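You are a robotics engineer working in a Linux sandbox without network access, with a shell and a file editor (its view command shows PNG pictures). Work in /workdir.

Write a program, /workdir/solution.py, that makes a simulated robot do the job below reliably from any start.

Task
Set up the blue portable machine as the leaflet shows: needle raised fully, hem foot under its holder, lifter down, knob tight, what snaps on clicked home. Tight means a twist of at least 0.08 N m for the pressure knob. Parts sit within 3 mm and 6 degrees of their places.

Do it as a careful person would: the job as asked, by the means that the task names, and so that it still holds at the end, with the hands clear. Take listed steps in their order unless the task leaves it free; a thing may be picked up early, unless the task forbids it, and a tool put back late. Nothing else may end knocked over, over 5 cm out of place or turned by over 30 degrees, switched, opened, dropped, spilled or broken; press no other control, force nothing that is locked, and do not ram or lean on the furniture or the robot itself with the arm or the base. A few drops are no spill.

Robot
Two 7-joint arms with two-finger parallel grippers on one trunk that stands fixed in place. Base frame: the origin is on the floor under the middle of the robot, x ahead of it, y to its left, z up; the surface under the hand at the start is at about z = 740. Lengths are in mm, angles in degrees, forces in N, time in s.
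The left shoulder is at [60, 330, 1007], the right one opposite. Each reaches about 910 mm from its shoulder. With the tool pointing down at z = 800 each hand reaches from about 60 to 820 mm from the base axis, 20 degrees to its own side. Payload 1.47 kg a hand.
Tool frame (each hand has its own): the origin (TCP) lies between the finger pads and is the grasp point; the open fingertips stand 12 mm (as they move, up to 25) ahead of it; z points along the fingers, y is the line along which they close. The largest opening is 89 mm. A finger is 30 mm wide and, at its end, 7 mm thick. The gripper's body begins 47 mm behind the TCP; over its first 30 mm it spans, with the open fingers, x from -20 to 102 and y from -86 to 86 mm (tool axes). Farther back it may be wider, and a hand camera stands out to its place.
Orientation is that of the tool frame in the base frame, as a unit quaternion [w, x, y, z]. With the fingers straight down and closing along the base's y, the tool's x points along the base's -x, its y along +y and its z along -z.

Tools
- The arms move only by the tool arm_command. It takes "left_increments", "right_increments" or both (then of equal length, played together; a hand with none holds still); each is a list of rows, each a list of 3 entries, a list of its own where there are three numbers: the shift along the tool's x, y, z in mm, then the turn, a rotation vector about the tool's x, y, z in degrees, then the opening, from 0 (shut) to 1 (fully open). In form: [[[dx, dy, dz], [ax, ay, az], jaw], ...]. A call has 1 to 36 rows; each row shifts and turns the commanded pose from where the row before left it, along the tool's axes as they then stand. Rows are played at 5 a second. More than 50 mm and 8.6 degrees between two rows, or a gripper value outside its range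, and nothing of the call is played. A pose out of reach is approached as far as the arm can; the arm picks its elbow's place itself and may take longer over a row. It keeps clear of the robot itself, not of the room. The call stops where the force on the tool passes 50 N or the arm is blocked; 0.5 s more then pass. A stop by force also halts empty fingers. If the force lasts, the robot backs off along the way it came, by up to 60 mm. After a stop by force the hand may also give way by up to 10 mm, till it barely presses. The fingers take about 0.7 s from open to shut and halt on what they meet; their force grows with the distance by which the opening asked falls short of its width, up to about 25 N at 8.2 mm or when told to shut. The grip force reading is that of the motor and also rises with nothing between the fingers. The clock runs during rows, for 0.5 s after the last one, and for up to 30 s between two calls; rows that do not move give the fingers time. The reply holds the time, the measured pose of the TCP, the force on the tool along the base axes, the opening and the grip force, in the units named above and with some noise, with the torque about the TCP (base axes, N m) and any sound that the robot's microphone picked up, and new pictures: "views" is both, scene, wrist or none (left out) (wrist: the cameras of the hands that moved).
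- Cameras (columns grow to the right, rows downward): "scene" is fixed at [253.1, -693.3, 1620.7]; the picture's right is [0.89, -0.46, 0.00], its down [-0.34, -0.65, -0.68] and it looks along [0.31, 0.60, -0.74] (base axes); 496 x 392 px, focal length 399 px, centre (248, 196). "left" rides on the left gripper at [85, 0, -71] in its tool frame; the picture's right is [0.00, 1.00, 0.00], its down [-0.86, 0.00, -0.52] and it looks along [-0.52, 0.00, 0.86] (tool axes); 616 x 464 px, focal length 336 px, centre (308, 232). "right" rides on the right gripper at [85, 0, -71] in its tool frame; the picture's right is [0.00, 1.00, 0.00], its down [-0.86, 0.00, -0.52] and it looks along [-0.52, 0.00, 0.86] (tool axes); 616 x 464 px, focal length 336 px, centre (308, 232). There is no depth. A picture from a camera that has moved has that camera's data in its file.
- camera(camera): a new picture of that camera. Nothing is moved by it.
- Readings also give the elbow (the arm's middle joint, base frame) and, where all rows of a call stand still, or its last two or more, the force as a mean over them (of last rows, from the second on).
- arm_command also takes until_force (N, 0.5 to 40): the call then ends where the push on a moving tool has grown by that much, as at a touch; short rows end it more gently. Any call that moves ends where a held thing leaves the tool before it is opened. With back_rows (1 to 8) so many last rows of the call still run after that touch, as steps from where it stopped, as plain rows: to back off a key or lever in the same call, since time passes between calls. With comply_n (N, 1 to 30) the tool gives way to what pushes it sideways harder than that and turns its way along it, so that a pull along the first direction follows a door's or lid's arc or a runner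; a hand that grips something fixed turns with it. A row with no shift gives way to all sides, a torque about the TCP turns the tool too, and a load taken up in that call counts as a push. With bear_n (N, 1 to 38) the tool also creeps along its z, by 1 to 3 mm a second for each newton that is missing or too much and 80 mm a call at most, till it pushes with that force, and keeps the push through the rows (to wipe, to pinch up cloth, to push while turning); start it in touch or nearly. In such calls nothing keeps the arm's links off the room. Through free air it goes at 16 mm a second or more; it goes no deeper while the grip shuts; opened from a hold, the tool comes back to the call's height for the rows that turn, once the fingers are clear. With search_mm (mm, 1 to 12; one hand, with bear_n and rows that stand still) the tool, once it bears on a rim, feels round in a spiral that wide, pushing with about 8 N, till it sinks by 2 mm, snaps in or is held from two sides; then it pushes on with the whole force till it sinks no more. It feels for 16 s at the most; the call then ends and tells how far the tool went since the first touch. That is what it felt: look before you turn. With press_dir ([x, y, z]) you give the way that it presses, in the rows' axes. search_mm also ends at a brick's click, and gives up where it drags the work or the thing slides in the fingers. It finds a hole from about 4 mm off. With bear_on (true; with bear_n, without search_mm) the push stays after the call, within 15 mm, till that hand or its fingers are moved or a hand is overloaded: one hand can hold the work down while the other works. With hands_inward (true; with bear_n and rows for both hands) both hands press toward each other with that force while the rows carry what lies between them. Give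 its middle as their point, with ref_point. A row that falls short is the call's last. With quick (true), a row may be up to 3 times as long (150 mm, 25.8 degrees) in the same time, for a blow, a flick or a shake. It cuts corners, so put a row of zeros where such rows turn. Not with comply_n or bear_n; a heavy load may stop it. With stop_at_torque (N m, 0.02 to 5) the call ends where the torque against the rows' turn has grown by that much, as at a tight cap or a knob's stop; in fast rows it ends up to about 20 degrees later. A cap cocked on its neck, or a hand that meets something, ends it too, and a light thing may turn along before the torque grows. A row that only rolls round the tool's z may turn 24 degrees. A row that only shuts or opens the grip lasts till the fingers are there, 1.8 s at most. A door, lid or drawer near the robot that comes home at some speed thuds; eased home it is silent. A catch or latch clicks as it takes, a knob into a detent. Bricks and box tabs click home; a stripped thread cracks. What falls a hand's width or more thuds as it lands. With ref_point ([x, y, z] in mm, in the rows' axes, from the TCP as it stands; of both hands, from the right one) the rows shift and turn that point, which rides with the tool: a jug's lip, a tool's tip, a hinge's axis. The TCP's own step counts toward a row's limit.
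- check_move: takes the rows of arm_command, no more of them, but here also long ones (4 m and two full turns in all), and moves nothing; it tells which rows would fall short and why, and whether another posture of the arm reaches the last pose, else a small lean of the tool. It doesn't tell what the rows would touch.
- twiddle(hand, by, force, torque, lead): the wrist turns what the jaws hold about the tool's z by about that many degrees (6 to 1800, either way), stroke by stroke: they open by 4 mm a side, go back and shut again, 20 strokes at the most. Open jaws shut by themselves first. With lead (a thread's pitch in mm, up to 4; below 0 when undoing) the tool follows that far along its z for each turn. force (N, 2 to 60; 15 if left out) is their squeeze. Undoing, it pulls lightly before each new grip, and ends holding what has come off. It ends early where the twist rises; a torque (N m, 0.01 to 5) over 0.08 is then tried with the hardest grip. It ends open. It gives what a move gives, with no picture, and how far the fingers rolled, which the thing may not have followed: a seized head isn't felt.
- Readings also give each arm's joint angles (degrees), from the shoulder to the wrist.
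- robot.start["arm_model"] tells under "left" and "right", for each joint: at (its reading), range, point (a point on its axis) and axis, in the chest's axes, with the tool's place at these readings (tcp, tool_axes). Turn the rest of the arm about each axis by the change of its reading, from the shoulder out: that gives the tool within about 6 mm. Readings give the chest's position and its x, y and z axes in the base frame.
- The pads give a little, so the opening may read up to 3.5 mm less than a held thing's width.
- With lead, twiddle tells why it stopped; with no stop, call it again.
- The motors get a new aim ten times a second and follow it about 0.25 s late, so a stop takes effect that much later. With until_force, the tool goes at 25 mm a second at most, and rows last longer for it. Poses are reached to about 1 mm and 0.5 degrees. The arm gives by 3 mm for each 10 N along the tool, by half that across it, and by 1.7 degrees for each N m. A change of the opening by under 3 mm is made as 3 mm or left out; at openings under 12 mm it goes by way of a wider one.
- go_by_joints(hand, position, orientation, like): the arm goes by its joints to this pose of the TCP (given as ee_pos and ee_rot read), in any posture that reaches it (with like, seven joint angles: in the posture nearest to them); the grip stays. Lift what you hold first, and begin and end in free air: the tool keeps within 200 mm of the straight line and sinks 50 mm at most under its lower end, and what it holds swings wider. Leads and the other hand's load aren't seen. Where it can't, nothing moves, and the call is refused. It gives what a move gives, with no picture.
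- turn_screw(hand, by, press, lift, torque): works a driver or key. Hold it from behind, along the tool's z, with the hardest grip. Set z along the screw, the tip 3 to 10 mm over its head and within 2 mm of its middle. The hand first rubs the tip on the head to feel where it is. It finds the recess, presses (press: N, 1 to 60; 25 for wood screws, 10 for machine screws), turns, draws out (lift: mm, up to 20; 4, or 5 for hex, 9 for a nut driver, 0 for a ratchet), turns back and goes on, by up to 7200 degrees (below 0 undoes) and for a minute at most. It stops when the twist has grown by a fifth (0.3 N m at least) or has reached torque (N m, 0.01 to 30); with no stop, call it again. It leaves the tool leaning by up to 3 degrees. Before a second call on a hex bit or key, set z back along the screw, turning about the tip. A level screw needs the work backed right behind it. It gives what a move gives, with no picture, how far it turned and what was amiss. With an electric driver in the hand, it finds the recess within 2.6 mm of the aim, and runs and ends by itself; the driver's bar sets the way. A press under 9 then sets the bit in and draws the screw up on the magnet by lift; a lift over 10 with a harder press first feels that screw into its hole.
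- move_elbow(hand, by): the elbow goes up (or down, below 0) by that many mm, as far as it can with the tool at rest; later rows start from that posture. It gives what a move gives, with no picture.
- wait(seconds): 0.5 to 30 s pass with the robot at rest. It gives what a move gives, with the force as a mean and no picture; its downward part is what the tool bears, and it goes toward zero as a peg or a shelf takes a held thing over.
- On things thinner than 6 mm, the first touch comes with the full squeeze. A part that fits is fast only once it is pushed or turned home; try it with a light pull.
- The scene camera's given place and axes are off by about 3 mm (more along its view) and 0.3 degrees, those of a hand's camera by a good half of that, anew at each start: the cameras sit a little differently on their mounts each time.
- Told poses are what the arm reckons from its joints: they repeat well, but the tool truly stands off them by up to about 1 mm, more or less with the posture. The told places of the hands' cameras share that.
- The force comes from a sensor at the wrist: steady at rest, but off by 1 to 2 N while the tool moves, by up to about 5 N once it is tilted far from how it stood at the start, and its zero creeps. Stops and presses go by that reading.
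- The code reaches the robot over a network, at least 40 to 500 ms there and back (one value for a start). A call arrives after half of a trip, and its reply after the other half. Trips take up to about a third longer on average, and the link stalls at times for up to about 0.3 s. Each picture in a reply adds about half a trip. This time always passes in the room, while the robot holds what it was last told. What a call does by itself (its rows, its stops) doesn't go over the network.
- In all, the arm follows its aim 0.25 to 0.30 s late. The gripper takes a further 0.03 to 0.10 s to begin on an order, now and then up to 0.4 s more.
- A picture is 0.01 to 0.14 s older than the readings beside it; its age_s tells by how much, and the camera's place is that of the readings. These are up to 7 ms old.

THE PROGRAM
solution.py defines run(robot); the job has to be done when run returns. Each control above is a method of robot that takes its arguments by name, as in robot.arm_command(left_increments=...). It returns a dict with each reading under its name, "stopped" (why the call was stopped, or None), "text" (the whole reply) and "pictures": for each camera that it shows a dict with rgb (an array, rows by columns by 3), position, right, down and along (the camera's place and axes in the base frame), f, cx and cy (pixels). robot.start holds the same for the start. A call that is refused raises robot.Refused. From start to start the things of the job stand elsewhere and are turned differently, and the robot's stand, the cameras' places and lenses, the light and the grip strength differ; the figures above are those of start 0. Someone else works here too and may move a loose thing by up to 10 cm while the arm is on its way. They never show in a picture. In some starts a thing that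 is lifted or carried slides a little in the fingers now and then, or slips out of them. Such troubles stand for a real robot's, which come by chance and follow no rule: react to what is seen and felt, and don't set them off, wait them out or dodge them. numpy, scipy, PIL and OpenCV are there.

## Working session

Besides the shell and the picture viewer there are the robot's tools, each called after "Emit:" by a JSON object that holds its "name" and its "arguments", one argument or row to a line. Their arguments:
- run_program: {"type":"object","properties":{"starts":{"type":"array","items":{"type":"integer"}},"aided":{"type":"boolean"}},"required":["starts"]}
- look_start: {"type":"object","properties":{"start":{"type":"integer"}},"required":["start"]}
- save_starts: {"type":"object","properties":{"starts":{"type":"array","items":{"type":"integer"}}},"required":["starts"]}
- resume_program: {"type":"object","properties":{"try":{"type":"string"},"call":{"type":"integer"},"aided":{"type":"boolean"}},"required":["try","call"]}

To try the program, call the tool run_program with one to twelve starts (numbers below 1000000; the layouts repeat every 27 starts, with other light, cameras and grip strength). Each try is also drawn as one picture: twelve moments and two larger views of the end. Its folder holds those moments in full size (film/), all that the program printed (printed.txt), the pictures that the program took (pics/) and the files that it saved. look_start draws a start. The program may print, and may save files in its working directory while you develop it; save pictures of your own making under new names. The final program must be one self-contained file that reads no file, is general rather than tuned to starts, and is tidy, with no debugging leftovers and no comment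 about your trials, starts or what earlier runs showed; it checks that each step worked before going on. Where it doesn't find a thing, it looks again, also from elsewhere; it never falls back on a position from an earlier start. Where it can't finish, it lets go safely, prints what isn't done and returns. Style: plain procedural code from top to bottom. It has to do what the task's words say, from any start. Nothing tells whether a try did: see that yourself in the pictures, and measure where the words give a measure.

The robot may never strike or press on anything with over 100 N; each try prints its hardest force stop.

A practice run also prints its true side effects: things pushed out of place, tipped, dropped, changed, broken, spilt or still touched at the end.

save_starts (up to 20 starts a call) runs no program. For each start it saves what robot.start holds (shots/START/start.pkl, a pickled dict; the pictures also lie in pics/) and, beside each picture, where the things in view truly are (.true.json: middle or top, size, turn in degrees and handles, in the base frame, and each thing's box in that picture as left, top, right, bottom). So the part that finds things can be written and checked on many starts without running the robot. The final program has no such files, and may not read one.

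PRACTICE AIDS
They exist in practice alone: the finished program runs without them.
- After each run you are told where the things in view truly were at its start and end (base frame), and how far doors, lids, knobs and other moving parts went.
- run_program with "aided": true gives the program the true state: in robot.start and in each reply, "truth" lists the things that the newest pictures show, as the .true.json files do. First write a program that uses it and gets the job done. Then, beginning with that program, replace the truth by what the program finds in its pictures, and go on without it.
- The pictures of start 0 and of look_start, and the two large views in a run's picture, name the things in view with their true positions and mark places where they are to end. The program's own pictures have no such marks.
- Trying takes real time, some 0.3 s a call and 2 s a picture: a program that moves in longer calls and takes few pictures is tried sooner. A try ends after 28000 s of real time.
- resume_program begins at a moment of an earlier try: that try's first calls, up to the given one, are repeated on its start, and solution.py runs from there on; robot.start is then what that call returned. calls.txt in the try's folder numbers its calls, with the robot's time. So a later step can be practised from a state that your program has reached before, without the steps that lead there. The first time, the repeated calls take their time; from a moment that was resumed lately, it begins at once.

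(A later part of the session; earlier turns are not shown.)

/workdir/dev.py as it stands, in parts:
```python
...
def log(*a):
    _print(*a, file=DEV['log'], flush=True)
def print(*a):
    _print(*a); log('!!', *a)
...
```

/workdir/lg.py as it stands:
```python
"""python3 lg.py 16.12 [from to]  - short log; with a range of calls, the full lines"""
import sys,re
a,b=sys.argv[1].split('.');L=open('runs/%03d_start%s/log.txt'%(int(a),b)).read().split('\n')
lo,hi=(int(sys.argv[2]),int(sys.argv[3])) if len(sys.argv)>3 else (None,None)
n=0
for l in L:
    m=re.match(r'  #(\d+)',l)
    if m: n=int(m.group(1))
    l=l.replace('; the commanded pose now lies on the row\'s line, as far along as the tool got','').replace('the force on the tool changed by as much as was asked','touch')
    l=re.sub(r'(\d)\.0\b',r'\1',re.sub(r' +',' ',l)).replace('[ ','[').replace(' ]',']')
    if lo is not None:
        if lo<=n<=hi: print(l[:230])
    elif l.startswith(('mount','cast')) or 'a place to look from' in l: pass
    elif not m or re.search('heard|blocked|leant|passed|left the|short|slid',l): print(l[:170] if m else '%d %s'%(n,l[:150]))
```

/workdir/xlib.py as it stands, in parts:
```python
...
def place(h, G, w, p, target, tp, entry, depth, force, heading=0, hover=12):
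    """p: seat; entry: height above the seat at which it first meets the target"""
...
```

Emit:
{"name": "run_program", "arguments": {
  "starts": [1,2,4,7,11,13,16,18]
}}

```text
start 1: the program ran to its end; ended at 471 s after 278 calls; force stops 0; side effects: none; picture: runs/055_start1/film.png
truly, at the start (base frame, mm): bobbin case middle [570.0, 382.0, 750.0], turned -111.0 degrees; wound bobbin middle [535.0, 320.0, 750.0], turned -111.0 degrees; bed extension middle [405.0, 31.0, 765.0], turned -92.0 degrees; rolled hem foot middle [500.0, 410.0, 758.0], turned -111.0 degrees; spool felt middle [578.0, -271.0, 754.0], turned -107.0 degrees; cotton reel middle [698.0, -307.0, 765.0], turned -107.0 degrees; spool felt middle [559.0, -333.0, 754.0], turned -107.0 degrees; cotton reel middle [679.0, -369.0, 765.0], turned -107.0 degrees; hook cover middle [623.0, 440.0, 753.0], turned -96.0 degrees; unwound bobbin middle [479.0, 342.0, 750.0], turned -111.0 degrees; pressure knob middle [577.0, 285.0, 752.0], turned -111.0 degrees; spool post middle [755.0, -324.0, 784.0], turned -107.0 degrees; spool cap middle [637.0, -289.0, 751.0], turned -107.0 degrees; spool post middle [741.0, -372.0, 784.0], turned -107.0 degrees; spool cap middle [619.0, -351.0, 751.0], turned -107.0 degrees; foot lifter middle [611.0, 23.0, 890.0], turned to 0.1 degrees (shut 0.0, open 50.0)
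truly, at the end (base frame, mm): bobbin case middle [562.0, 378.0, 750.0], turned -122.0 degrees; bed extension middle [518.0, 170.0, 772.0], turned -80.0 degrees; spool felt middle [578.0, -271.0, 754.0], turned -107.0 degrees; cotton reel middle [698.0, -307.0, 765.0], turned -107.0 degrees; spool felt middle [559.0, -333.0, 754.0], turned -107.0 degrees; cotton reel middle [679.0, -369.0, 765.0], turned -107.0 degrees; hook cover middle [593.0, 85.0, 804.0], turned -90.0 degrees; unwound bobbin middle [466.0, 374.0, 750.0], turned -107.0 degrees; pressure knob middle [564.0, 295.0, 752.0], turned -112.0 degrees; spool post middle [755.0, -324.0, 784.0], turned -107.0 degrees; spool cap middle [637.0, -289.0, 751.0], turned -107.0 degrees; spool post middle [741.0, -372.0, 784.0], turned -107.0 degrees; spool cap middle [619.0, -351.0, 751.0], turned -107.0 degrees; balance wheel middle [648.0, -189.0, 926.0], turned to -0.0 degrees (shut 0.0, open 200.0); hook parts tray middle [552.0, 358.0, 748.0], turned -113.0 degrees; foot lifter middle [611.0, 23.0, 890.0], turned to 0.3 degrees (shut 0.0, open 50.0)
truly, parts that move: foot lifter turns from 0 (shut) to 50 (open) degrees: 0.1 at the start, 0.1 to 0.3 on the way, 0.3 at the end; balance wheel turns from 0 (shut) to 200 (open) degrees: -0 at the start, -0 to -0 on the way, -0 at the end; needle rod slides from -1 (shut) to 21 (open) mm: -0 at the start, -0 to -0 on the way, -0 at the end; foot holder slides from 0 (shut) to 9 (open) mm: 0 at the start, 0 to 0 on the way, 0 at the end
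 again: the held thing left the tool
Trying again: the jaws did not shut on the bed extension
Trying again: the jaws did not shut on the bed extension
Trying again: the bed extension lies otherwise than it seemed
Trying again: the bed extension lies otherwise than it seemed
Trying again: the jaws did not shut on the bed extension
Trying again: the jaws did not shut on the bed extension
Trying again: the jaws did not shut on the bed extension
Not done: bed extension the held thing left the tool

start 2: the program ran to its end; ended at 368 s after 174 calls; force stops 0; side effects: none; picture: runs/055_start2/film.png
truly, at the start (base frame, mm): bobbin case middle [539.0, 267.0, 750.0], turned -56.0 degrees; wound bobbin middle [569.0, 203.0, 750.0], turned -56.0 degrees; bed extension middle [396.0, -153.0, 765.0], turned 109.0 degrees; rolled hem foot middle [475.0, 225.0, 758.0], turned -56.0 degrees; spool felt middle [529.0, -337.0, 754.0], turned -94.0 degrees; cotton reel middle [654.0, -346.0, 765.0], turned -94.0 degrees; spool felt middle [525.0, -402.0, 754.0], turned -94.0 degrees; cotton reel middle [649.0, -411.0, 765.0], turned -94.0 degrees; hook cover middle [421.0, 286.0, 752.0], turned 68.0 degrees; unwound bobbin middle [520.0, 169.0, 750.0], turned -56.0 degrees; pressure knob middle [622.0, 218.0, 752.0], turned -56.0 degrees; spool post middle [714.0, -350.0, 784.0], turned -94.0 degrees; spool cap middle [591.0, -341.0, 751.0], turned -94.0 degrees; spool post middle [710.0, -400.0, 784.0], turned -94.0 degrees; spool cap middle [587.0, -406.0, 751.0], turned -94.0 degrees; foot lifter middle [611.0, -77.0, 890.0], turned to 0.1 degrees (shut 0.0, open 50.0)
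truly, at the end (base frame, mm): bobbin case middle [539.0, 267.0, 750.0], turned -56.0 degrees; wound bobbin middle [569.0, 203.0, 750.0], turned -56.0 degrees; bed extension middle [627.0, 56.0, 777.0], turned -90.0 degrees; rolled hem foot middle [475.0, 225.0, 758.0], turned -56.0 degrees; spool felt middle [529.0, -337.0, 754.0], turned -94.0 degrees; cotton reel middle [654.0, -346.0, 765.0], turned -94.0 degrees; spool felt middle [525.0, -402.0, 754.0], turned -94.0 degrees; cotton reel middle [649.0, -411.0, 765.0], turned -94.0 degrees; hook cover middle [440.0, 109.0, 743.0], turned 76.0 degrees; pressure knob middle [622.0, 218.0, 752.0], turned -56.0 degrees; spool post middle [714.0, -350.0, 784.0], turned -94.0 degrees; spool cap middle [591.0, -341.0, 751.0], turned -94.0 degrees; spool post middle [710.0, -400.0, 784.0], turned -94.0 degrees; spool cap middle [587.0, -406.0, 751.0], turned -94.0 degrees; balance wheel middle [648.0, -290.0, 926.0], turned to -0.0 degrees (shut 0.0, open 200.0); foot lifter middle [611.0, -77.0, 890.0], turned to 0.2 degrees (shut 0.0, open 50.0)
truly, parts that move: foot lifter turns from 0 (shut) to 50 (open) degrees: 0.1 at the start, 0.1 to 0.2 on the way, 0.2 at the end; balance wheel turns from 0 (shut) to 200 (open) degrees: -0 at the start, -0 to -0 on the way, -0 at the end; needle rod slides from -1 (shut) to 21 (open) mm: -0 at the start, -0 to -0 on the way, -0 at the end
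er is not where it was seen
Trying again: the hook cover is not where it was seen
Trying again: the hook cover is not where it was seen
Trying again: the hook cover is not where it was seen
Trying again: the hook cover is not where it was seen
Trying again: the hook cover is not where it was seen
Trying again: the hook cover is not where it was seen
Not done: hook cover the hook cover is not where it was seen
Trying again: the held thing left the tool
Trying again: the held thing left the tool

start 4: the program ran to its end; ended at 564 s after 224 calls; force stops 0; side effects: portable cover is still touched; picture: runs/055_start4/film.png
truly, at the start (base frame, mm): bobbin case middle [595.0, 290.0, 750.0], turned -90.0 degrees; wound bobbin middle [585.0, 220.0, 750.0], turned -90.0 degrees; bed extension middle [432.0, 64.0, 765.0], turned 171.0 degrees; rolled hem foot middle [519.0, 291.0, 758.0], turned -90.0 degrees; spool felt middle [510.0, -363.0, 754.0], turned -99.0 degrees; cotton reel middle [634.0, -383.0, 765.0], turned -99.0 degrees; spool felt middle [500.0, -427.0, 754.0], turned -99.0 degrees; cotton reel middle [624.0, -447.0, 765.0], turned -99.0 degrees; hook cover middle [317.0, 171.0, 746.0], turned 162.0 degrees; unwound bobbin middle [525.0, 220.0, 750.0], turned -90.0 degrees; pressure knob middle [637.0, 203.0, 752.0], turned -90.0 degrees; spool post middle [693.0, -392.0, 784.0], turned -99.0 degrees; spool cap middle [572.0, -373.0, 751.0], turned -99.0 degrees; spool post middle [685.0, -442.0, 784.0], turned -99.0 degrees; spool cap middle [561.0, -437.0, 751.0], turned -99.0 degrees; foot lifter middle [611.0, -27.0, 890.0], turned to 0.1 degrees (shut 0.0, open 50.0)
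truly, at the end (base frame, mm): bobbin case middle [595.0, 290.0, 750.0], turned -90.0 degrees; wound bobbin middle [585.0, 220.0, 750.0], turned -90.0 degrees; bed extension middle [432.0, 64.0, 765.0], turned 171.0 degrees; rolled hem foot middle [519.0, 291.0, 758.0], turned -90.0 degrees; spool felt middle [510.0, -363.0, 754.0], turned -99.0 degrees; cotton reel middle [634.0, -383.0, 765.0], turned -99.0 degrees; spool felt middle [500.0, -427.0, 754.0], turned -99.0 degrees; cotton reel middle [624.0, -447.0, 765.0], turned -99.0 degrees; hook cover middle [192.0, 260.0, 746.0], turned 40.0 degrees; unwound bobbin middle [525.0, 220.0, 750.0], turned -90.0 degrees; pressure knob middle [637.0, 203.0, 752.0], turned -90.0 degrees; spool post middle [693.0, -392.0, 784.0], turned -99.0 degrees; spool cap middle [572.0, -373.0, 751.0], turned -99.0 degrees; spool post middle [685.0, -442.0, 784.0], turned -99.0 degrees; spool cap middle [561.0, -437.0, 751.0], turned -99.0 degrees; balance wheel middle [648.0, -239.0, 926.0], turned to -0.0 degrees (shut 0.0, open 200.0)
truly, parts that move: foot lifter turns from 0 (shut) to 50 (open) degrees: 0.1 at the start, 0.1 to 0.1 on the way, 0.1 at the end; balance wheel turns from 0 (shut) to 200 (open) degrees: -0 at the start, -0 to -0 on the way, -0 at the end; needle rod slides from -1 (shut) to 21 (open) mm: -0 at the start, -0 to -0 on the way, -0 at the end; foot holder slides from 0 (shut) to 9 (open) mm: 0 at the start, 0 to 0 on the way, 0 at the end
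clear
Trying again: the way to the place of the bed extension is not clear
Trying again: the way to the place of the bed extension is not clear
Trying again: the way to the place of the bed extension is not clear
Trying again: the way to the place of the bed extension is not clear
Trying again: the way to the place of the bed extension is not clear
Trying again: the way to the place of the bed extension is not clear
Not done: bed extension the way to the place of the bed extension is not clear

start 7: the program ran to its end; ended at 436 s after 231 calls; force stops 0; side effects: none; picture: runs/055_start7/film.png
truly, at the start (base frame, mm): bobbin case middle [533.0, 311.0, 750.0], turned -109.0 degrees; wound bobbin middle [501.0, 248.0, 750.0], turned -109.0 degrees; bed extension middle [390.0, -143.0, 765.0], turned -151.0 degrees; rolled hem foot middle [462.0, 336.0, 758.0], turned -109.0 degrees; spool felt middle [555.0, -400.0, 754.0], turned -70.0 degrees; cotton reel middle [673.0, -358.0, 765.0], turned -70.0 degrees; spool felt middle [577.0, -462.0, 754.0], turned -70.0 degrees; cotton reel middle [694.0, -419.0, 765.0], turned -70.0 degrees; hook cover middle [437.0, 117.0, 746.0], turned -99.0 degrees; unwound bobbin middle [444.0, 267.0, 750.0], turned -109.0 degrees; pressure knob middle [545.0, 215.0, 752.0], turned -109.0 degrees; spool post middle [729.0, -338.0, 784.0], turned -70.0 degrees; spool cap middle [613.0, -379.0, 751.0], turned -70.0 degrees; spool post middle [746.0, -385.0, 784.0], turned -70.0 degrees; spool cap middle [635.0, -441.0, 751.0], turned -70.0 degrees; foot lifter middle [611.0, -27.0, 890.0], turned to 0.1 degrees (shut 0.0, open 50.0)
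truly, at the end (base frame, mm): bed extension middle [307.0, 18.0, 769.0], turned -81.0 degrees; spool felt middle [555.0, -400.0, 754.0], turned -70.0 degrees; cotton reel middle [673.0, -358.0, 765.0], turned -70.0 degrees; spool felt middle [577.0, -462.0, 754.0], turned -70.0 degrees; cotton reel middle [694.0, -419.0, 765.0], turned -70.0 degrees; hook cover middle [593.0, 35.0, 804.0], turned -90.0 degrees; pressure knob middle [545.0, 215.0, 752.0], turned -109.0 degrees; spool post middle [729.0, -338.0, 784.0], turned -70.0 degrees; spool cap middle [613.0, -379.0, 751.0], turned -70.0 degrees; spool post middle [746.0, -385.0, 784.0], turned -70.0 degrees; spool cap middle [635.0, -441.0, 751.0], turned -70.0 degrees; balance wheel middle [648.0, -239.0, 926.0], turned to -0.0 degrees (shut 0.0, open 200.0); hook parts tray middle [531.0, 275.0, 748.0], turned -109.0 degrees; foot lifter middle [611.0, -27.0, 890.0], turned to 0.2 degrees (shut 0.0, open 50.0); portable machine middle [626.0, -46.0, 866.0], turned -90.0 degrees
truly, parts that move: foot lifter turns from 0 (shut) to 50 (open) degrees: 0.1 at the start, 0.1 to 0.2 on the way, 0.2 at the end; balance wheel turns from 0 (shut) to 200 (open) degrees: -0 at the start, -0 to -0 on the way, -0 at the end; foot holder slides from 0 (shut) to 9 (open) mm: 0 at the start, 0 to 0 on the way, 0 at the end; needle rod slides from -1 (shut) to 21 (open) mm: -0 at the start, -0 to -0 on the way, -0 at the end
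e bed extension lies otherwise than it seemed
Trying again: the held thing left the tool
Trying again: the held thing left the tool
Trying again: the bed extension lies otherwise than it seemed
Trying again: the bed extension lies otherwise than it seemed
Trying again: the jaws did not shut on the bed extension
Trying again: the jaws did not shut on the bed extension
Trying again: the jaws did not shut on the bed extension
Not done: bed extension the bed extension lies otherwise than it seemed

start 11: the program ran to its end; ended at 386 s after 226 calls; force stops 0; side effects: none; picture: runs/055_start11/film.png
truly, at the start (base frame, mm): bobbin case middle [573.0, 311.0, 750.0], turned -78.0 degrees; wound bobbin middle [578.0, 240.0, 750.0], turned -78.0 degrees; bed extension middle [443.0, -145.0, 765.0], turned -17.0 degrees; rolled hem foot middle [499.0, 296.0, 758.0], turned -78.0 degrees; spool felt middle [538.0, -335.0, 754.0], turned -119.0 degrees; cotton reel middle [647.0, -395.0, 765.0], turned -119.0 degrees; spool felt middle [506.0, -392.0, 754.0], turned -119.0 degrees; cotton reel middle [616.0, -452.0, 765.0], turned -119.0 degrees; hook cover middle [411.0, 365.0, 746.0], turned -83.0 degrees; unwound bobbin middle [519.0, 228.0, 750.0], turned -78.0 degrees; pressure knob middle [632.0, 235.0, 752.0], turned -78.0 degrees; spool post middle [700.0, -424.0, 784.0], turned -119.0 degrees; spool cap middle [592.0, -365.0, 751.0], turned -119.0 degrees; spool post middle [676.0, -467.0, 784.0], turned -119.0 degrees; spool cap middle [561.0, -422.0, 751.0], turned -119.0 degrees; balance wheel middle [648.0, -239.0, 926.0], turned to -0.0 degrees (shut 0.0, open 200.0)
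truly, at the end (base frame, mm): bobbin case middle [573.0, 311.0, 750.0], turned -78.0 degrees; wound bobbin middle [578.0, 240.0, 750.0], turned -78.0 degrees; bed extension middle [428.0, -127.0, 769.0], turned 163.0 degrees; rolled hem foot middle [499.0, 296.0, 758.0], turned -78.0 degrees; spool felt middle [538.0, -335.0, 754.0], turned -119.0 degrees; cotton reel middle [647.0, -395.0, 765.0], turned -119.0 degrees; spool felt middle [506.0, -392.0, 754.0], turned -119.0 degrees; cotton reel middle [616.0, -452.0, 765.0], turned -119.0 degrees; hook cover middle [593.0, 35.0, 804.0], turned -90.0 degrees; unwound bobbin middle [519.0, 228.0, 750.0], turned -78.0 degrees; pressure knob middle [632.0, 235.0, 752.0], turned -78.0 degrees; spool post middle [700.0, -424.0, 784.0], turned -119.0 degrees; spool cap middle [592.0, -365.0, 751.0], turned -119.0 degrees; spool post middle [676.0, -467.0, 784.0], turned -119.0 degrees; spool cap middle [561.0, -422.0, 751.0], turned -119.0 degrees; balance wheel middle [648.0, -239.0, 926.0], turned to -0.0 degrees (shut 0.0, open 200.0)
truly, parts that move: balance wheel turns from 0 (shut) to 200 (open) degrees: -0 at the start, -0 to -0 on the way, -0 at the end; foot lifter turns from 0 (shut) to 50 (open) degrees: 0.1 at the start, 0.1 to 0.2 on the way, 0.2 at the end; needle rod slides from -1 (shut) to 21 (open) mm: -0 at the start, -0 to -0 on the way, -0 at the end
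ld thing left the tool
Trying again: the jaws did not shut on the bed extension
Trying again: the bed extension is not where it was seen
Trying again: the bed extension lies otherwise than it seemed
Trying again: the bed extension lies otherwise than it seemed
Trying again: the jaws did not shut on the bed extension
Trying again: the jaws did not shut on the bed extension
Trying again: the jaws did not shut on the bed extension
Not done: bed extension the jaws did not shut on the bed extension

start 13: the program ran to its end; ended at 499 s after 170 calls; force stops 1, the hardest at 50 N; side effects: portable cover on the floor; picture: runs/055_start13/film.png
truly, at the start (base frame, mm): bobbin case middle [666.0, 360.0, 750.0], turned -93.0 degrees; wound bobbin middle [653.0, 290.0, 750.0], turned -93.0 degrees; bed extension middle [472.0, 3.0, 765.0], turned -73.0 degrees; rolled hem foot middle [591.0, 365.0, 758.0], turned -93.0 degrees; spool felt middle [542.0, -288.0, 754.0], turned -77.0 degrees; cotton reel middle [664.0, -260.0, 765.0], turned -77.0 degrees; spool felt middle [557.0, -352.0, 754.0], turned -77.0 degrees; cotton reel middle [678.0, -323.0, 765.0], turned -77.0 degrees; hook cover middle [544.0, 273.0, 756.0], turned 84.0 degrees; unwound bobbin middle [593.0, 294.0, 750.0], turned -93.0 degrees; pressure knob middle [704.0, 271.0, 752.0], turned -93.0 degrees; spool post middle [722.0, -246.0, 784.0], turned -77.0 degrees; spool cap middle [602.0, -274.0, 751.0], turned -77.0 degrees; spool post middle [733.0, -295.0, 784.0], turned -77.0 degrees; spool cap middle [617.0, -338.0, 751.0], turned -77.0 degrees; balance wheel middle [698.0, -190.0, 926.0], turned to -0.0 degrees (shut 0.0, open 200.0)
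truly, at the end (base frame, mm): bobbin case middle [667.0, 360.0, 750.0], turned -93.0 degrees; wound bobbin middle [653.0, 291.0, 750.0], turned -93.0 degrees; bed extension middle [472.0, 3.0, 765.0], turned -73.0 degrees; rolled hem foot middle [592.0, 365.0, 758.0], turned -93.0 degrees; spool felt middle [542.0, -288.0, 754.0], turned -77.0 degrees; cotton reel middle [664.0, -260.0, 765.0], turned -77.0 degrees; spool felt middle [557.0, -352.0, 754.0], turned -77.0 degrees; cotton reel middle [678.0, -323.0, 765.0], turned -77.0 degrees; unwound bobbin middle [594.0, 294.0, 750.0], turned -93.0 degrees; pressure knob middle [704.0, 271.0, 752.0], turned -93.0 degrees; spool post middle [722.0, -246.0, 784.0], turned -77.0 degrees; spool cap middle [602.0, -274.0, 751.0], turned -77.0 degrees; spool post middle [733.0, -295.0, 784.0], turned -77.0 degrees; spool cap middle [617.0, -338.0, 751.0], turned -77.0 degrees; balance wheel middle [695.0, -190.0, 926.0], turned to -0.0 degrees (shut 0.0, open 200.0); spool parts tray middle [640.0, -312.0, 748.0], turned -77.0 degrees
truly, parts that move: balance wheel turns from 0 (shut) to 200 (open) degrees: -0 at the start, -0 to -0 on the way, -0 at the end; foot lifter turns from 0 (shut) to 50 (open) degrees: 0.1 at the start, 0.1 to 0.2 on the way, 0.2 at the end; needle rod slides from -1 (shut) to 21 (open) mm: -0 at the start, -0 to -0 on the way, -0 at the end; foot holder slides from 0 (shut) to 9 (open) mm: 0 at the start, 0 to 0 on the way, 0 at the end
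clear
Trying again: the way to the place of the bed extension is not clear
Trying again: the way to the place of the bed extension is not clear
Trying again: the way to the place of the bed extension is not clear
Trying again: the way to the place of the bed extension is not clear
Trying again: the way to the place of the bed extension is not clear
Trying again: the way to the place of the bed extension is not clear
Not done: bed extension the way to the place of the bed extension is not clear

start 16: the program ran to its end; ended at 463 s after 245 calls; force stops 0; side effects: none; picture: runs/055_start16/film.png
truly, at the start (base frame, mm): bobbin case middle [608.0, 327.0, 750.0], turned -74.0 degrees; wound bobbin middle [618.0, 257.0, 750.0], turned -74.0 degrees; bed extension middle [502.0, -144.0, 765.0], turned 127.0 degrees; rolled hem foot middle [535.0, 307.0, 758.0], turned -74.0 degrees; spool felt middle [496.0, -294.0, 754.0], turned -103.0 degrees; cotton reel middle [618.0, -323.0, 765.0], turned -103.0 degrees; spool felt middle [481.0, -357.0, 754.0], turned -103.0 degrees; cotton reel middle [603.0, -386.0, 765.0], turned -103.0 degrees; hook cover middle [490.0, 33.0, 746.0], turned 96.0 degrees; unwound bobbin middle [560.0, 240.0, 750.0], turned -74.0 degrees; pressure knob middle [672.0, 254.0, 752.0], turned -74.0 degrees; spool post middle [676.0, -336.0, 784.0], turned -103.0 degrees; spool cap middle [557.0, -308.0, 751.0], turned -103.0 degrees; spool post middle [665.0, -385.0, 784.0], turned -103.0 degrees; spool cap middle [542.0, -372.0, 751.0], turned -103.0 degrees; balance wheel middle [698.0, -239.0, 926.0], turned to -0.0 degrees (shut 0.0, open 200.0)
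truly, at the end (base frame, mm): bobbin case middle [608.0, 327.0, 750.0], turned -74.0 degrees; wound bobbin middle [618.0, 257.0, 750.0], turned -74.0 degrees; bed extension middle [676.0, 106.0, 777.0], turned -90.0 degrees; rolled hem foot middle [535.0, 307.0, 758.0], turned -74.0 degrees; spool felt middle [496.0, -294.0, 754.0], turned -103.0 degrees; cotton reel middle [618.0, -323.0, 765.0], turned -103.0 degrees; spool felt middle [481.0, -357.0, 754.0], turned -103.0 degrees; cotton reel middle [603.0, -386.0, 765.0], turned -103.0 degrees; hook cover middle [643.0, 35.0, 804.0], turned -90.0 degrees; unwound bobbin middle [560.0, 240.0, 750.0], turned -74.0 degrees; pressure knob middle [672.0, 254.0, 752.0], turned -74.0 degrees; spool post middle [676.0, -336.0, 784.0], turned -103.0 degrees; spool cap middle [557.0, -308.0, 751.0], turned -103.0 degrees; spool post middle [665.0, -385.0, 784.0], turned -103.0 degrees; spool cap middle [542.0, -372.0, 751.0], turned -103.0 degrees; balance wheel middle [698.0, -239.0, 926.0], turned to -0.0 degrees (shut 0.0, open 200.0)
truly, parts that move: balance wheel turns from 0 (shut) to 200 (open) degrees: -0 at the start, -0 to -0 on the way, -0 at the end; foot lifter turns from 0 (shut) to 50 (open) degrees: 0.1 at the start, 0.1 to 0.3 on the way, 0.3 at the end; foot holder slides from 0 (shut) to 9 (open) mm: 0 at the start, 0 to 0.1 on the way, 0.1 at the end; needle rod slides from -1 (shut) to 21 (open) mm: -0 at the start, -0 to -0 on the way, -0 at the end
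Trying again: the held thing left the tool
Trying again: the held thing left the tool
Trying again: the held thing left the tool
Trying again: the held thing left the tool

start 18: the program ran to its end; ended at 605 s after 222 calls; force stops 0; side effects: portable cover on the floor; picture: runs/055_start18/film.png
truly, at the start (base frame, mm): bobbin case middle [661.0, 230.0, 750.0], turned -89.0 degrees; wound bobbin middle [652.0, 160.0, 750.0], turned -89.0 degrees; bed extension middle [508.0, -218.0, 765.0], turned -119.0 degrees; rolled hem foot middle [585.0, 231.0, 758.0], turned -89.0 degrees; spool felt middle [626.0, -394.0, 754.0], turned -75.0 degrees; cotton reel middle [746.0, -362.0, 765.0], turned -75.0 degrees; spool felt middle [642.0, -457.0, 754.0], turned -75.0 degrees; cotton reel middle [763.0, -425.0, 765.0], turned -75.0 degrees; hook cover middle [595.0, 351.0, 746.0], turned -165.0 degrees; unwound bobbin middle [592.0, 160.0, 750.0], turned -89.0 degrees; pressure knob middle [704.0, 144.0, 752.0], turned -89.0 degrees; spool post middle [805.0, -347.0, 784.0], turned -75.0 degrees; spool cap middle [686.0, -378.0, 751.0], turned -75.0 degrees; spool post middle [817.0, -396.0, 784.0], turned -75.0 degrees; spool cap middle [702.0, -441.0, 751.0], turned -75.0 degrees; foot lifter middle [661.0, -76.0, 890.0], turned to 0.1 degrees (shut 0.0, open 50.0)
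truly, at the end (base frame, mm): wound bobbin middle [653.0, 160.0, 750.0], turned -89.0 degrees; bed extension middle [508.0, -218.0, 765.0], turned -119.0 degrees; spool felt middle [626.0, -394.0, 754.0], turned -75.0 degrees; cotton reel middle [746.0, -362.0, 765.0], turned -75.0 degrees; spool felt middle [642.0, -457.0, 754.0], turned -75.0 degrees; cotton reel middle [763.0, -425.0, 765.0], turned -75.0 degrees; unwound bobbin middle [593.0, 159.0, 750.0], turned -89.0 degrees; pressure knob middle [705.0, 143.0, 752.0], turned -89.0 degrees; spool post middle [805.0, -347.0, 784.0], turned -75.0 degrees; spool cap middle [686.0, -378.0, 751.0], turned -75.0 degrees; spool post middle [817.0, -396.0, 784.0], turned -75.0 degrees; spool cap middle [702.0, -441.0, 751.0], turned -75.0 degrees; balance wheel middle [698.0, -289.0, 926.0], turned to -0.0 degrees (shut 0.0, open 200.0); foot lifter middle [661.0, -76.0, 890.0], turned to 0.1 degrees (shut 0.0, open 50.0); portable machine middle [676.0, -96.0, 866.0], turned -90.0 degrees
truly, parts that move: foot lifter turns from 0 (shut) to 50 (open) degrees: 0.1 at the start, 0.1 to 0.1 on the way, 0.1 at the end; balance wheel turns from 0 (shut) to 200 (open) degrees: -0 at the start, -0 to -0 on the way, -0 at the end; needle rod slides from -1 (shut) to 21 (open) mm: -0 at the start, -0 to -0 on the way, -0 at the end; foot holder slides from 0 (shut) to 9 (open) mm: 0 at the start, 0 to 0 on the way, 0 at the end
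clear
Trying again: the way to the place of the bed extension is not clear
Trying again: the way to the place of the bed extension is not clear
Trying again: the way to the place of the bed extension is not clear
Trying again: the way to the place of the bed extension is not clear
Trying again: the way to the place of the bed extension is not clear
Trying again: the way to the place of the bed extension is not clear
Not done: bed extension the way to the place of the bed extension is not clear
```

```bash
cd /workdir; for s in 1 2 4 7 11 13 16 18; do echo "-- $s"; grep -E "DROP|^notice|^=====|^!!" runs/055_start$s/log.txt | awk '/DROP/{print; n=1; next} /^notice/{if(n>0){match($0,/(cover|lid|extension)\([^)]*\)/); print "    ", substr($0,RSTART,RLENGTH); n--}; next} /=====/{print $2,$3,$4}' | cut -c1-120; done
```

```text
-- 1
fit hook cover
DROP cover at [521.2 360.5 843.4] lean 41
     cover(525,362,750|-32 0.69)
DROP cover at [479.4 347.1 921.2] lean 28
     cover(472,341,751|-102 0.81)
fit bed extension
DROP extension at [508.6 179.2 879.9] lean 40
     extension(530,194,737|34 0.69)
DROP extension at [523.8 173.3 869.5] lean 39
-- 2
fit hook cover
DROP cover at [448.4 145.9 897.8] lean 21
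     lid(440,104,745|161 0.72)
fit bed extension
DROP extension at [451.4 -22.5 859.8] lean 19
     extension(458,-12,739|60 0.97)
DROP extension at [382.3  28.9 877.2] lean 40
     extension(386,48,744|63 0.96)
-- 4
fit hook cover
DROP cover at [318.7 183.4 851.6] lean 52
     extension(431,65,739|-98 0.97)
DROP cover at [ 561.7  342.5 1124.2] lean 51
     
fit bed extension
-- 7
fit hook cover
DROP cover at [473.5  65.4 833.6] lean 52
     cover(487,81,740|-6 0.88)
DROP cover at [494.1  46.3 857.3] lean 52
     cover(504,48,740|-5 0.85)
fit bed extension
DROP extension at [ 427.1 -216.5  947.2] lean 30
     extension(427,-207,740|-73 0.97)
DROP extension at [ 470.6 -148.7 1028.2] lean 44
     
-- 11
fit hook cover
DROP cover at [523.3  39.6 856.6] lean 53
     cover(531,57,740|0 0.53)
fit bed extension
DROP extension at [ 462.9 -139.4  887.4] lean 41
     extension(498,-132,736|74 0.68)
-- 13
fit hook cover
DROP cover at [ 468.4  308.  1069.4] lean 21
     
fit bed extension
-- 16
fit hook cover
DROP cover at [421.6  43.9 819.4] lean 51
     extension(501,-141,740|-143 0.96)
DROP cover at [384.1 162.5 812.2] lean 39
     cover(367,190,741|29 0.83)
fit bed extension
DROP extension at [401.7 -45.2 832.3] lean 24
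     extension(376,-9,739|37 0.94)
DROP extension at [485.1 -52.9 938.2] lean 44
     extension(458,-52,739|5 0.96)
-- 18
fit hook cover
DROP cover at [554.2 249.2 843.5] lean 15
     cover(540,226,746|-179 0.80)
DROP cover at [ 445.8  312.2 1122.8] lean 29
     
fit bed extension
```

```bash
cd /workdir; python3 lg.py 55.13 20 75 | cut -c1-200 | head -70; sed -n 1,69p src/b_arm.py
```

```text
 #20 t55 r [440.1 -313.4 1130.1] F [0.2 -0.1 0.2] tz 0.01 w 88.8 travel 
 #21 t56 l [567.5 354.9 975.5] F [-0.1 -0.6 0.4] tz -0.02 w 88.8 travel 
begin_at a place to look from 0.1s ('left', 'cost 63', 'head 0 lean 31', [-1, -10, -2, 139, 3, 20, -5])
 #22 t58 l [567.4 354.9 975.6] F [-0.2 -0.6 0.4] tz -0.02 w 88.8 
 #23 P5 picture left w 88.8
notice 5.3s bobbin(654,290,743|0 1.00 red) bobbin(594,293,745|0 1.00 ) cover(546,271,745|173 0.87) case(666,359,747|0 0.81) foot(591,363,757|-2 0.78) knob(704,270,744|0 0.68)
===== fit hook cover call 23 t 58 cpu 26
 #24 t67 l [500.2 241. 816.1] F [0.5 0.2 -0.1] tz -0.00 w 88.8 travel 
 #25 t69 l [510.1 276.7 890.2] F [0.2 0.4 -0.2] tz -0.01 w 88.8 
 #26 t71 l [599.9 265.1 850.8] F [0.4 0.4 -0.3] tz -0.00 w 88.8 
begin_at the hook cover 0.4s ('left', 'cost 86', 'head 173 lean 29', [-25, 68, 68, 62, -48, 110, -155])
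 #27 t72 l [599.5 265.3 850.8] F [0.2 0.5 -0.1] tz -0.00 w 88.8 
 #28 P6 picture left w 88.8
notice 2.1s bobbin(652,290,744|0 1.00 red) bobbin(593,293,743|0 1.00 ) cover(547,272,749|173 0.87)
locate cover [546.8 272.7 749.3 -35.5 -0. 169.7] 1.00 
 #29 t77 l [545.7 294.6 801.9] F [0.2 0.6 -0.1] tz -0.00 w 17.7 
 #30 t79 l [545.7 294.6 802.] F [0.2 0.2 -0.1] tz -0.01 w 17.7 
 #31 P7 picture left w 17.7
locate cover [546.9 272.7 750.4 -36.5 -1.2 169.4] 0.94 
 #32 t81 l [545.5 294.6 802.2] F [0.1 0.5 -0.1] tz -0.01 w 17.7 
 #33 t82 l [545.3 294.7 783.8] F [-0.9 0.6 2.1] tz 0.02 w 17.7 until_force=6 
 #34 t84 l [545.4 294.6 783.8] F [-0.8 0.7 2.9] tz 0.00 w 6 
 #35 t86 l [545.3 295.2 801.9] F [0. 0.5 -0.4] tz 0.00 w 6 
 #36 t88 l [545.3 294.7 829.] F [0.4 0.2 -0.3] tz -0.00 w 6 
 #37 t90 l [518.1 279.4 869.6] F [0.3 -0.2 0.] tz -0.01 w 6 travel 
 #38 t92 l [500.7 296. 956.6] F [0.1 0.2 0.] tz -0.02 w 6 
 #39 t94 l [468.4 308. 1069.4] F [0.1 -0.6 0.4] tz -0.02 w 6 
DROP cover at [468.4 308. 1069.4] lean 21
 #40 t96 l [468.6 308. 1069.4] F [0.1 -0.6 0.3] tz -0.02 w 14.1 heard: thud
 #41 t97 l [468.6 308. 1069.4] F [0.4 -0.6 0.5] tz -0.02 w 0 heard: thud, thud
begin_at the place of the hook cover 0.4s the held thing left the tool
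!! Trying again: the held thing left the tool
 #42 t100 l [582.6 200.4 1120.8] F [-0.5 -0.7 0.8] tz -0.00 w 0 travel 
 #43 t103 l [434.1 299.1 935.4] F [-0.1 -0.7 0.7] tz -0.02 w 0 
 #44 t105 l [434.1 298.3 935.1] F [0.1 -0.8 0.5] tz -0.03 w 88.8 
begin_at a place to look from 0.2s ('left', 'cost 91', 'head 15 lean 31', [22, -10, 1, 136, 146, -33, -117])
 #45 t106 l [434.1 298.3 935.1] F [0. -0.6 0.7] tz -0.02 w 88.8 
 #46 P8 picture left w 88.8
notice 10.0s bobbin(654,290,744|0 1.00 red) bobbin(595,294,743|0 1.00 ) foot(593,364,753|-2 0.91)
 #47 t120 l [560.9 242.2 1161.8] F [-0.7 -1. 0.9] tz -0.00 w 88.8 travel 
 #48 t123 l [439.6 313.5 1129.7] F [0.1 -0.6 0.3] tz -0.02 w 88.8 
 #49 t125 l [564.4 387.1 1196.6] F [-0.1 -1.3 1.7] tz -0.02 w 88.8 
 #50 t128 l [402.2 372.3 975.8] F [-0.3 0. 0.1] tz -0.01 w 88.8 
begin_at a place to look from 0.3s ('left', 'cost 91', 'head -29 lean 31', [-26, -12, -4, 134, -144, -48, 97])
 #51 t129 l [402.2 372.2 975.7] F [-0.2 -0.4 0.3] tz -0.00 w 88.8 
 #52 P9 picture left w 88.8
notice 8.2s bobbin(594,294,743|0 1.00 ) foot(594,364,752|-1 0.91) case(669,360,742|0 0.85)
 #53 t140 l [600.6 360.9 1079.9] F [0.2 -1.1 1.1] tz -0.03 w 88.8 travel 
 #54 t143 l [567.9 354.2 975.1] F [0.1 -0.7 0.9] tz -0.02 w 88.8 
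begin_at a place to look from 0.1s ('left', 'cost 82', 'head 0 lean 31', [-0, -10, -2, 139, 2, 20, -5])
 #55 t144 l [568. 354.5 975.3] F [0. -0.7 0.7] tz -0.02 w 88.8 
 #56 P10 picture left w 88.8
notice 8.7s bobbin(655,290,743|0 1.00 red) bobbin(595,294,744|0 1.00 ) case(667,359,748|0 0.85) foot(592,364,756|-2 0.91) knob(705,271,744|0 0.68)
 #57 t156 l [417.1 64.3 975.1] F [0. -0.6 0.4] tz -0.01 w 88.8 travel 
begin_at a place to look from 0.1s ('left', 'cost 73', 'head 0 lean 31', [34, -19, 9, 143, -31, 36, 65])
 #58 t158 l [417.3 64.4 975.2] F [0. -0.8 0.5] tz -0.01 w 88.8 
 #59 P11 picture left w 88.8
notice 8.9s bobbin(655,290,744|0 1.00 red) bobbin(595,293,744|0 1.00 ) extension(473,2,740|17 0.97)
 #60 t171 l [647.7 184.3 917.5] F [-0.3 -0.4 0.1] tz -0.01 w 88.8 travel 
 #61 t172 l [647.6 184.2 877.9] F [-0.3 -0.3 -0.2] tz -0.01 w 88.8 
begin_at a place to look from 0.3s ('left', 'cost 108', 'head -45 lean 31', [8, 19, 4, 117, 42, 23, -69])
 #62 t174 l [647.5 184.5 878.2] F [-0.1 -0.5 -0.1] tz -0.01 w 88.8 
 #63 P12 picture left w 88.8
notice 4.3s cover(680,160,752|88 0.52)
 #64 t180 l [654.6 186.4 847.2] F [-0.3 -0.2 -0.4] tz -0.01 w 88.8 travel 
begin_at a place to look from 0.1s ('left', 'cost 102', 'head -45 lean 31', [7, 24, 6, 115, 45, 20, -73])
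 #65 t181 l [654.5 186.4 847.6] F [-0.2 -0.2 0.] tz 0.00 w 88.8 
 #66 P13 picture left w 88.8
notice 1.4s cover(679,161,752|88 0.52)
 #67 t185 l [567.2 208.2 887.9] F [0. -0.5 0.1] tz -0.01 w 88.8 travel 

# ---------------------------------------------------------------- the arms' geometry

LOW = vec(-175, -116, -175, -3, -175, -95, -175)
HIGH = vec(175, 118, 175, 181, 175, 178, 175)
SHOULDER = {'left': vec(60, 330, 1007), 'right': vec(60, -330, 1007)}
SENSE = {'left': vec(-1, 1, -1, 1, -1, 1, -1), 'right': np.ones(7)}
UPPER, FORE, PALM = vec(52.5, 0, 293), vec(-77.5, 0, 342.5), vec(-76, 0, 246.8)
FLIP = np.diag([-1.0, -1.0, 1.0])
WIDEST = 88.7
FOREARM = np.array([(0, 0, 58), (0, 55, 46), (60, 62, 38), (115, 40, 42), (160, 10, 54), (220, 0, 60), (290, 0, 78)])
FINGERS, ARM = 14, 10
NEVER = 1000


def spin(axis, angles):
    i, j = (0, 1) if axis == 'z' else (2, 0)
    R = np.zeros(np.shape(angles) + (3, 3)) + np.eye(3)
    R[..., i, i] = R[..., j, j] = np.cos(angles)
    R[..., j, i] = np.sin(angles)
    R[..., i, j] = -np.sin(angles)
    return R


def links(hand, joints):
    """Elbow, wrist, tool and joint axes for rows of joint angles."""
    a = np.radians(np.atleast_2d(joints) * SENSE[hand])
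    R, axes, frames = np.eye(3), [], []
    for k, axis in enumerate('zyzyzyz'):
        R = R @ spin(axis, a[:, k])
        frames.append(R)
        axes.append(R[:, :, 2 if axis == 'z' else 1] * SENSE[hand][k])
    elbow = SHOULDER[hand] + frames[2] @ UPPER
    wrist = elbow + frames[3] @ FORE
    tcp = wrist + frames[5] @ PALM
    pivots = [SHOULDER[hand] + 0 * tcp] * 3 + [elbow, wrist, wrist, tcp]
    return dict(elbow=elbow, wrist=wrist, p=tcp, R=R @ FLIP, axes=np.stack(axes, 1), pivots=np.stack(pivots, 1))


def tool_pose(hand, joints):
    arm = links(hand, joints)
    return pose(arm['p'][0], arm['R'][0])


def postures(hand, T, step=4.0):
    """Rows of joint angles that put the tool at T, one for each angle of the last joint and each branch."""
    last = np.arange(-170, 171, step)
    R6 = T[:3, :3] @ FLIP @ spin('z', -np.radians(last * SENSE[hand][6]))
    span = T[:3, 3] - R6 @ PALM - SHOULDER[hand]
    d = np.linalg.norm(span, axis=1, keepdims=True)
    u, la, lb = span / d, np.linalg.norm(UPPER), np.linalg.norm(FORE)
    out = []
    with np.errstate(invalid='ignore', divide='ignore'):
        a4 = np.arccos((d[:, 0] ** 2 - la ** 2 - lb ** 2) / (2 * la * lb))
        a4 += np.arctan2(UPPER[0], UPPER[2]) - np.arctan2(FORE[0], FORE[2])
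        local = (spin('y', -a4) @ UPPER + FORE) / d
        ux, uz = np.sum(u * R6[:, :, 0], 1), np.sum(u * R6[:, :, 2], 1)
        for bend in (1, -1):
            a6 = np.arctan2(-ux, uz) + bend * np.arccos(local[:, 2] / np.hypot(ux, uz))
            R5 = R6 @ spin('y', -a6)
            v = np.einsum('nij,ni->nj', R5, u) * np.sign(local[:, :1])
            a5 = -np.arctan2(v[:, 1], v[:, 0])
            R3 = R5 @ spin('z', -a5) @ spin('y', -a4)
            for s in (1, -1):
                a1, a3 = np.arctan2(s * R3[:, 1, 2], s * R3[:, 0, 2]), np.arctan2(s * R3[:, 2, 1], -s * R3[:, 2, 0])
                q = np.degrees(np.c_[a1, s * np.arccos(R3[:, 2, 2]), a3, a4, a5, a6]) * SENSE[hand][:6]
                out.append(np.c_[wrap(q), last])
        q = np.vstack(out)
        return q[np.all((q > LOW) & (q < HIGH), 1)]
```

```bash
cd /workdir; cat > tmp/t74.py <<'E'
import glob,re,collections,numpy as np
cnt=collections.defaultdict(lambda:collections.Counter()); zs=collections.defaultdict(list); ev=[]
for d in sorted(glob.glob('runs/0[34][0-9]_*')+glob.glob('runs/053_*')):
    try: L=open(d+'/log.txt').read()
    except: continue
    if L.count('===== fit')<4: continue
    run=int(d[5:8])
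    for blk in L.split('===== fit ')[1:]:
        name=blk.split(' call')[0]; kind=name.replace('left ','').replace('right ','').replace('red ','').replace('yellow ','')
        blk=blk.split('=====')[0]
        cnt[kind]['n']+=1
        m=re.findall(r'held moved \[([^\]]*)\]',blk)
        sl=[abs(float(x.split()[2])) for x in m]
        drop=re.findall(r'#\d+ t(\d+) \w \[([^\]]*)\].*held thing left',blk)
        if drop or 'has left the fingers' in blk: cnt[kind]['drop']+=1; ev.append((d[5:],kind,drop[:2]))
        elif sl and max(sl)>3: cnt[kind]['slide']+=1
        if run>=45:
            # carry: from the last locate to begin_at place
            for seg in re.findall(r'locate [^\n]*\n((?:  #[^\n]*\n|   [^\n]*\n|held[^\n]*\n|begin_at a place[^\n]*\n)+)begin_at (?:the place|a bare)',blk):
                rows=re.findall(r'#\d+ t(\d+) (\w) \[([^\]]*)\] F \[[^\]]*\] tz \S+ w (\S+)',seg)
                h=rows[0][1]; pts=[(int(t),*map(float,p.split())) for t,hh,p,w in rows if hh==h]
                P=np.array(pts); k=P[:,3].argmin(); P=P[k:]
                zs[kind].append((P[:,3].max(),P[-1,0]-P[0,0],P[:,1].min(),len(P)))
for k,c in cnt.items():
    z=np.array(zs[k]); print(k,dict(c),'zmax pct',np.percentile(z[:,0],[25,50,75,90]).round(),'time',np.percentile(z[:,1],[25,50,75,90]),'xmin',np.percentile(z[:,2],[3,10,25]).round())
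for e in ev: print(e)
E
python3 tmp/t74.py
```

```text
bobbin case {'n': 80, 'slide': 1, 'drop': 1} zmax pct [893. 893. 895. 914.] time [10. 11. 14. 16.] xmin [444. 460. 497.]
wound bobbin {'n': 80} zmax pct [871. 892. 893. 900.] time [ 8.75 10.5  13.   14.  ] xmin [445. 453. 470.]
hook cover {'n': 80, 'drop': 2, 'slide': 6} zmax pct [ 858.  895. 1130. 1130.] time [ 9.5 13.  17.  22.6] xmin [280. 341. 388.]
bed extension {'n': 80, 'slide': 8, 'drop': 3} zmax pct [ 904.  945. 1085. 1179.] time [13.  16.  19.  24.3] xmin [211. 316. 374.]
empty bobbin {'n': 77} zmax pct [1086. 1087. 1102. 1175.] time [14.   15.   16.75 20.9 ] xmin [352. 394. 414.]
pressure knob {'n': 77} zmax pct [1085. 1086. 1086. 1142.] time [10.25 12.   15.75 17.  ] xmin [465. 519. 529.]
spool post {'n': 153, 'slide': 8, 'drop': 1} zmax pct [1089. 1090. 1139. 1140.] time [13. 15. 17. 20.] xmin [480. 513. 543.]
felt {'n': 148, 'slide': 8, 'drop': 1} zmax pct [1100. 1101. 1140. 1141.] time [11.   13.   16.25 18.  ] xmin [384. 418. 460.]
reel {'n': 147} zmax pct [1155. 1156. 1206. 1265.] time [12.  14.  17.  18.7] xmin [428. 510. 546.]
spool cap {'n': 146} zmax pct [1147. 1147. 1148. 1196.] time [11.  13.5 15.  19. ] xmin [431. 449. 497.]
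hem foot {'n': 72, 'drop': 7, 'slide': 2} zmax pct [ 863.  888.  998. 1130.] time [10. 12. 18. 22.] xmin [321. 343. 404.]
('030_start4', 'hook cover', [('158', '298.1 187.6 854.8')])
('032_start13', 'hem foot', [('1580', '553.  118.2 905.8')])
('032_start14', 'hook cover', [('149', ' 467.4  146.5 1028.8')])
('032_start8', 'hem foot', [('1227', '507.8 305.7 838.9')])
('034_start27', 'felt', [('1132', ' 563.8 -109.8 1140.9')])
('034_start31', 'hem foot', [('1529', '563.5  36.7 849.3')])
('034_start33', 'hem foot', [('1230', '471.6 312.5 780.4')])
('045_start49', 'spool post', [('817', ' 642.2   63.8 1042.9')])
('046_start40', 'bobbin case', [('92', '563.8  94.2 863.2')])
('046_start41', 'bed extension', [('258', '445.1  64.5 830.5')])
('046_start46', 'hem foot', [('1213', '536.6 101.8 956.5')])
('047_start73', 'hem foot', [('1201', '416.9 112.7 839.5'), ('1252', ' 511.5  204.8 1080.9')])
('053_start65', 'bed extension', [('258', ' 481.6 -149.6  962.5')])
('053_start69', 'hem foot', [('1184', ' 494.9  255.4 1081.9')])
('053_start72', 'bed extension', [('276', '406.6  10.3 952.8'), ('315', '442.4 -52.9 823.5')])
```

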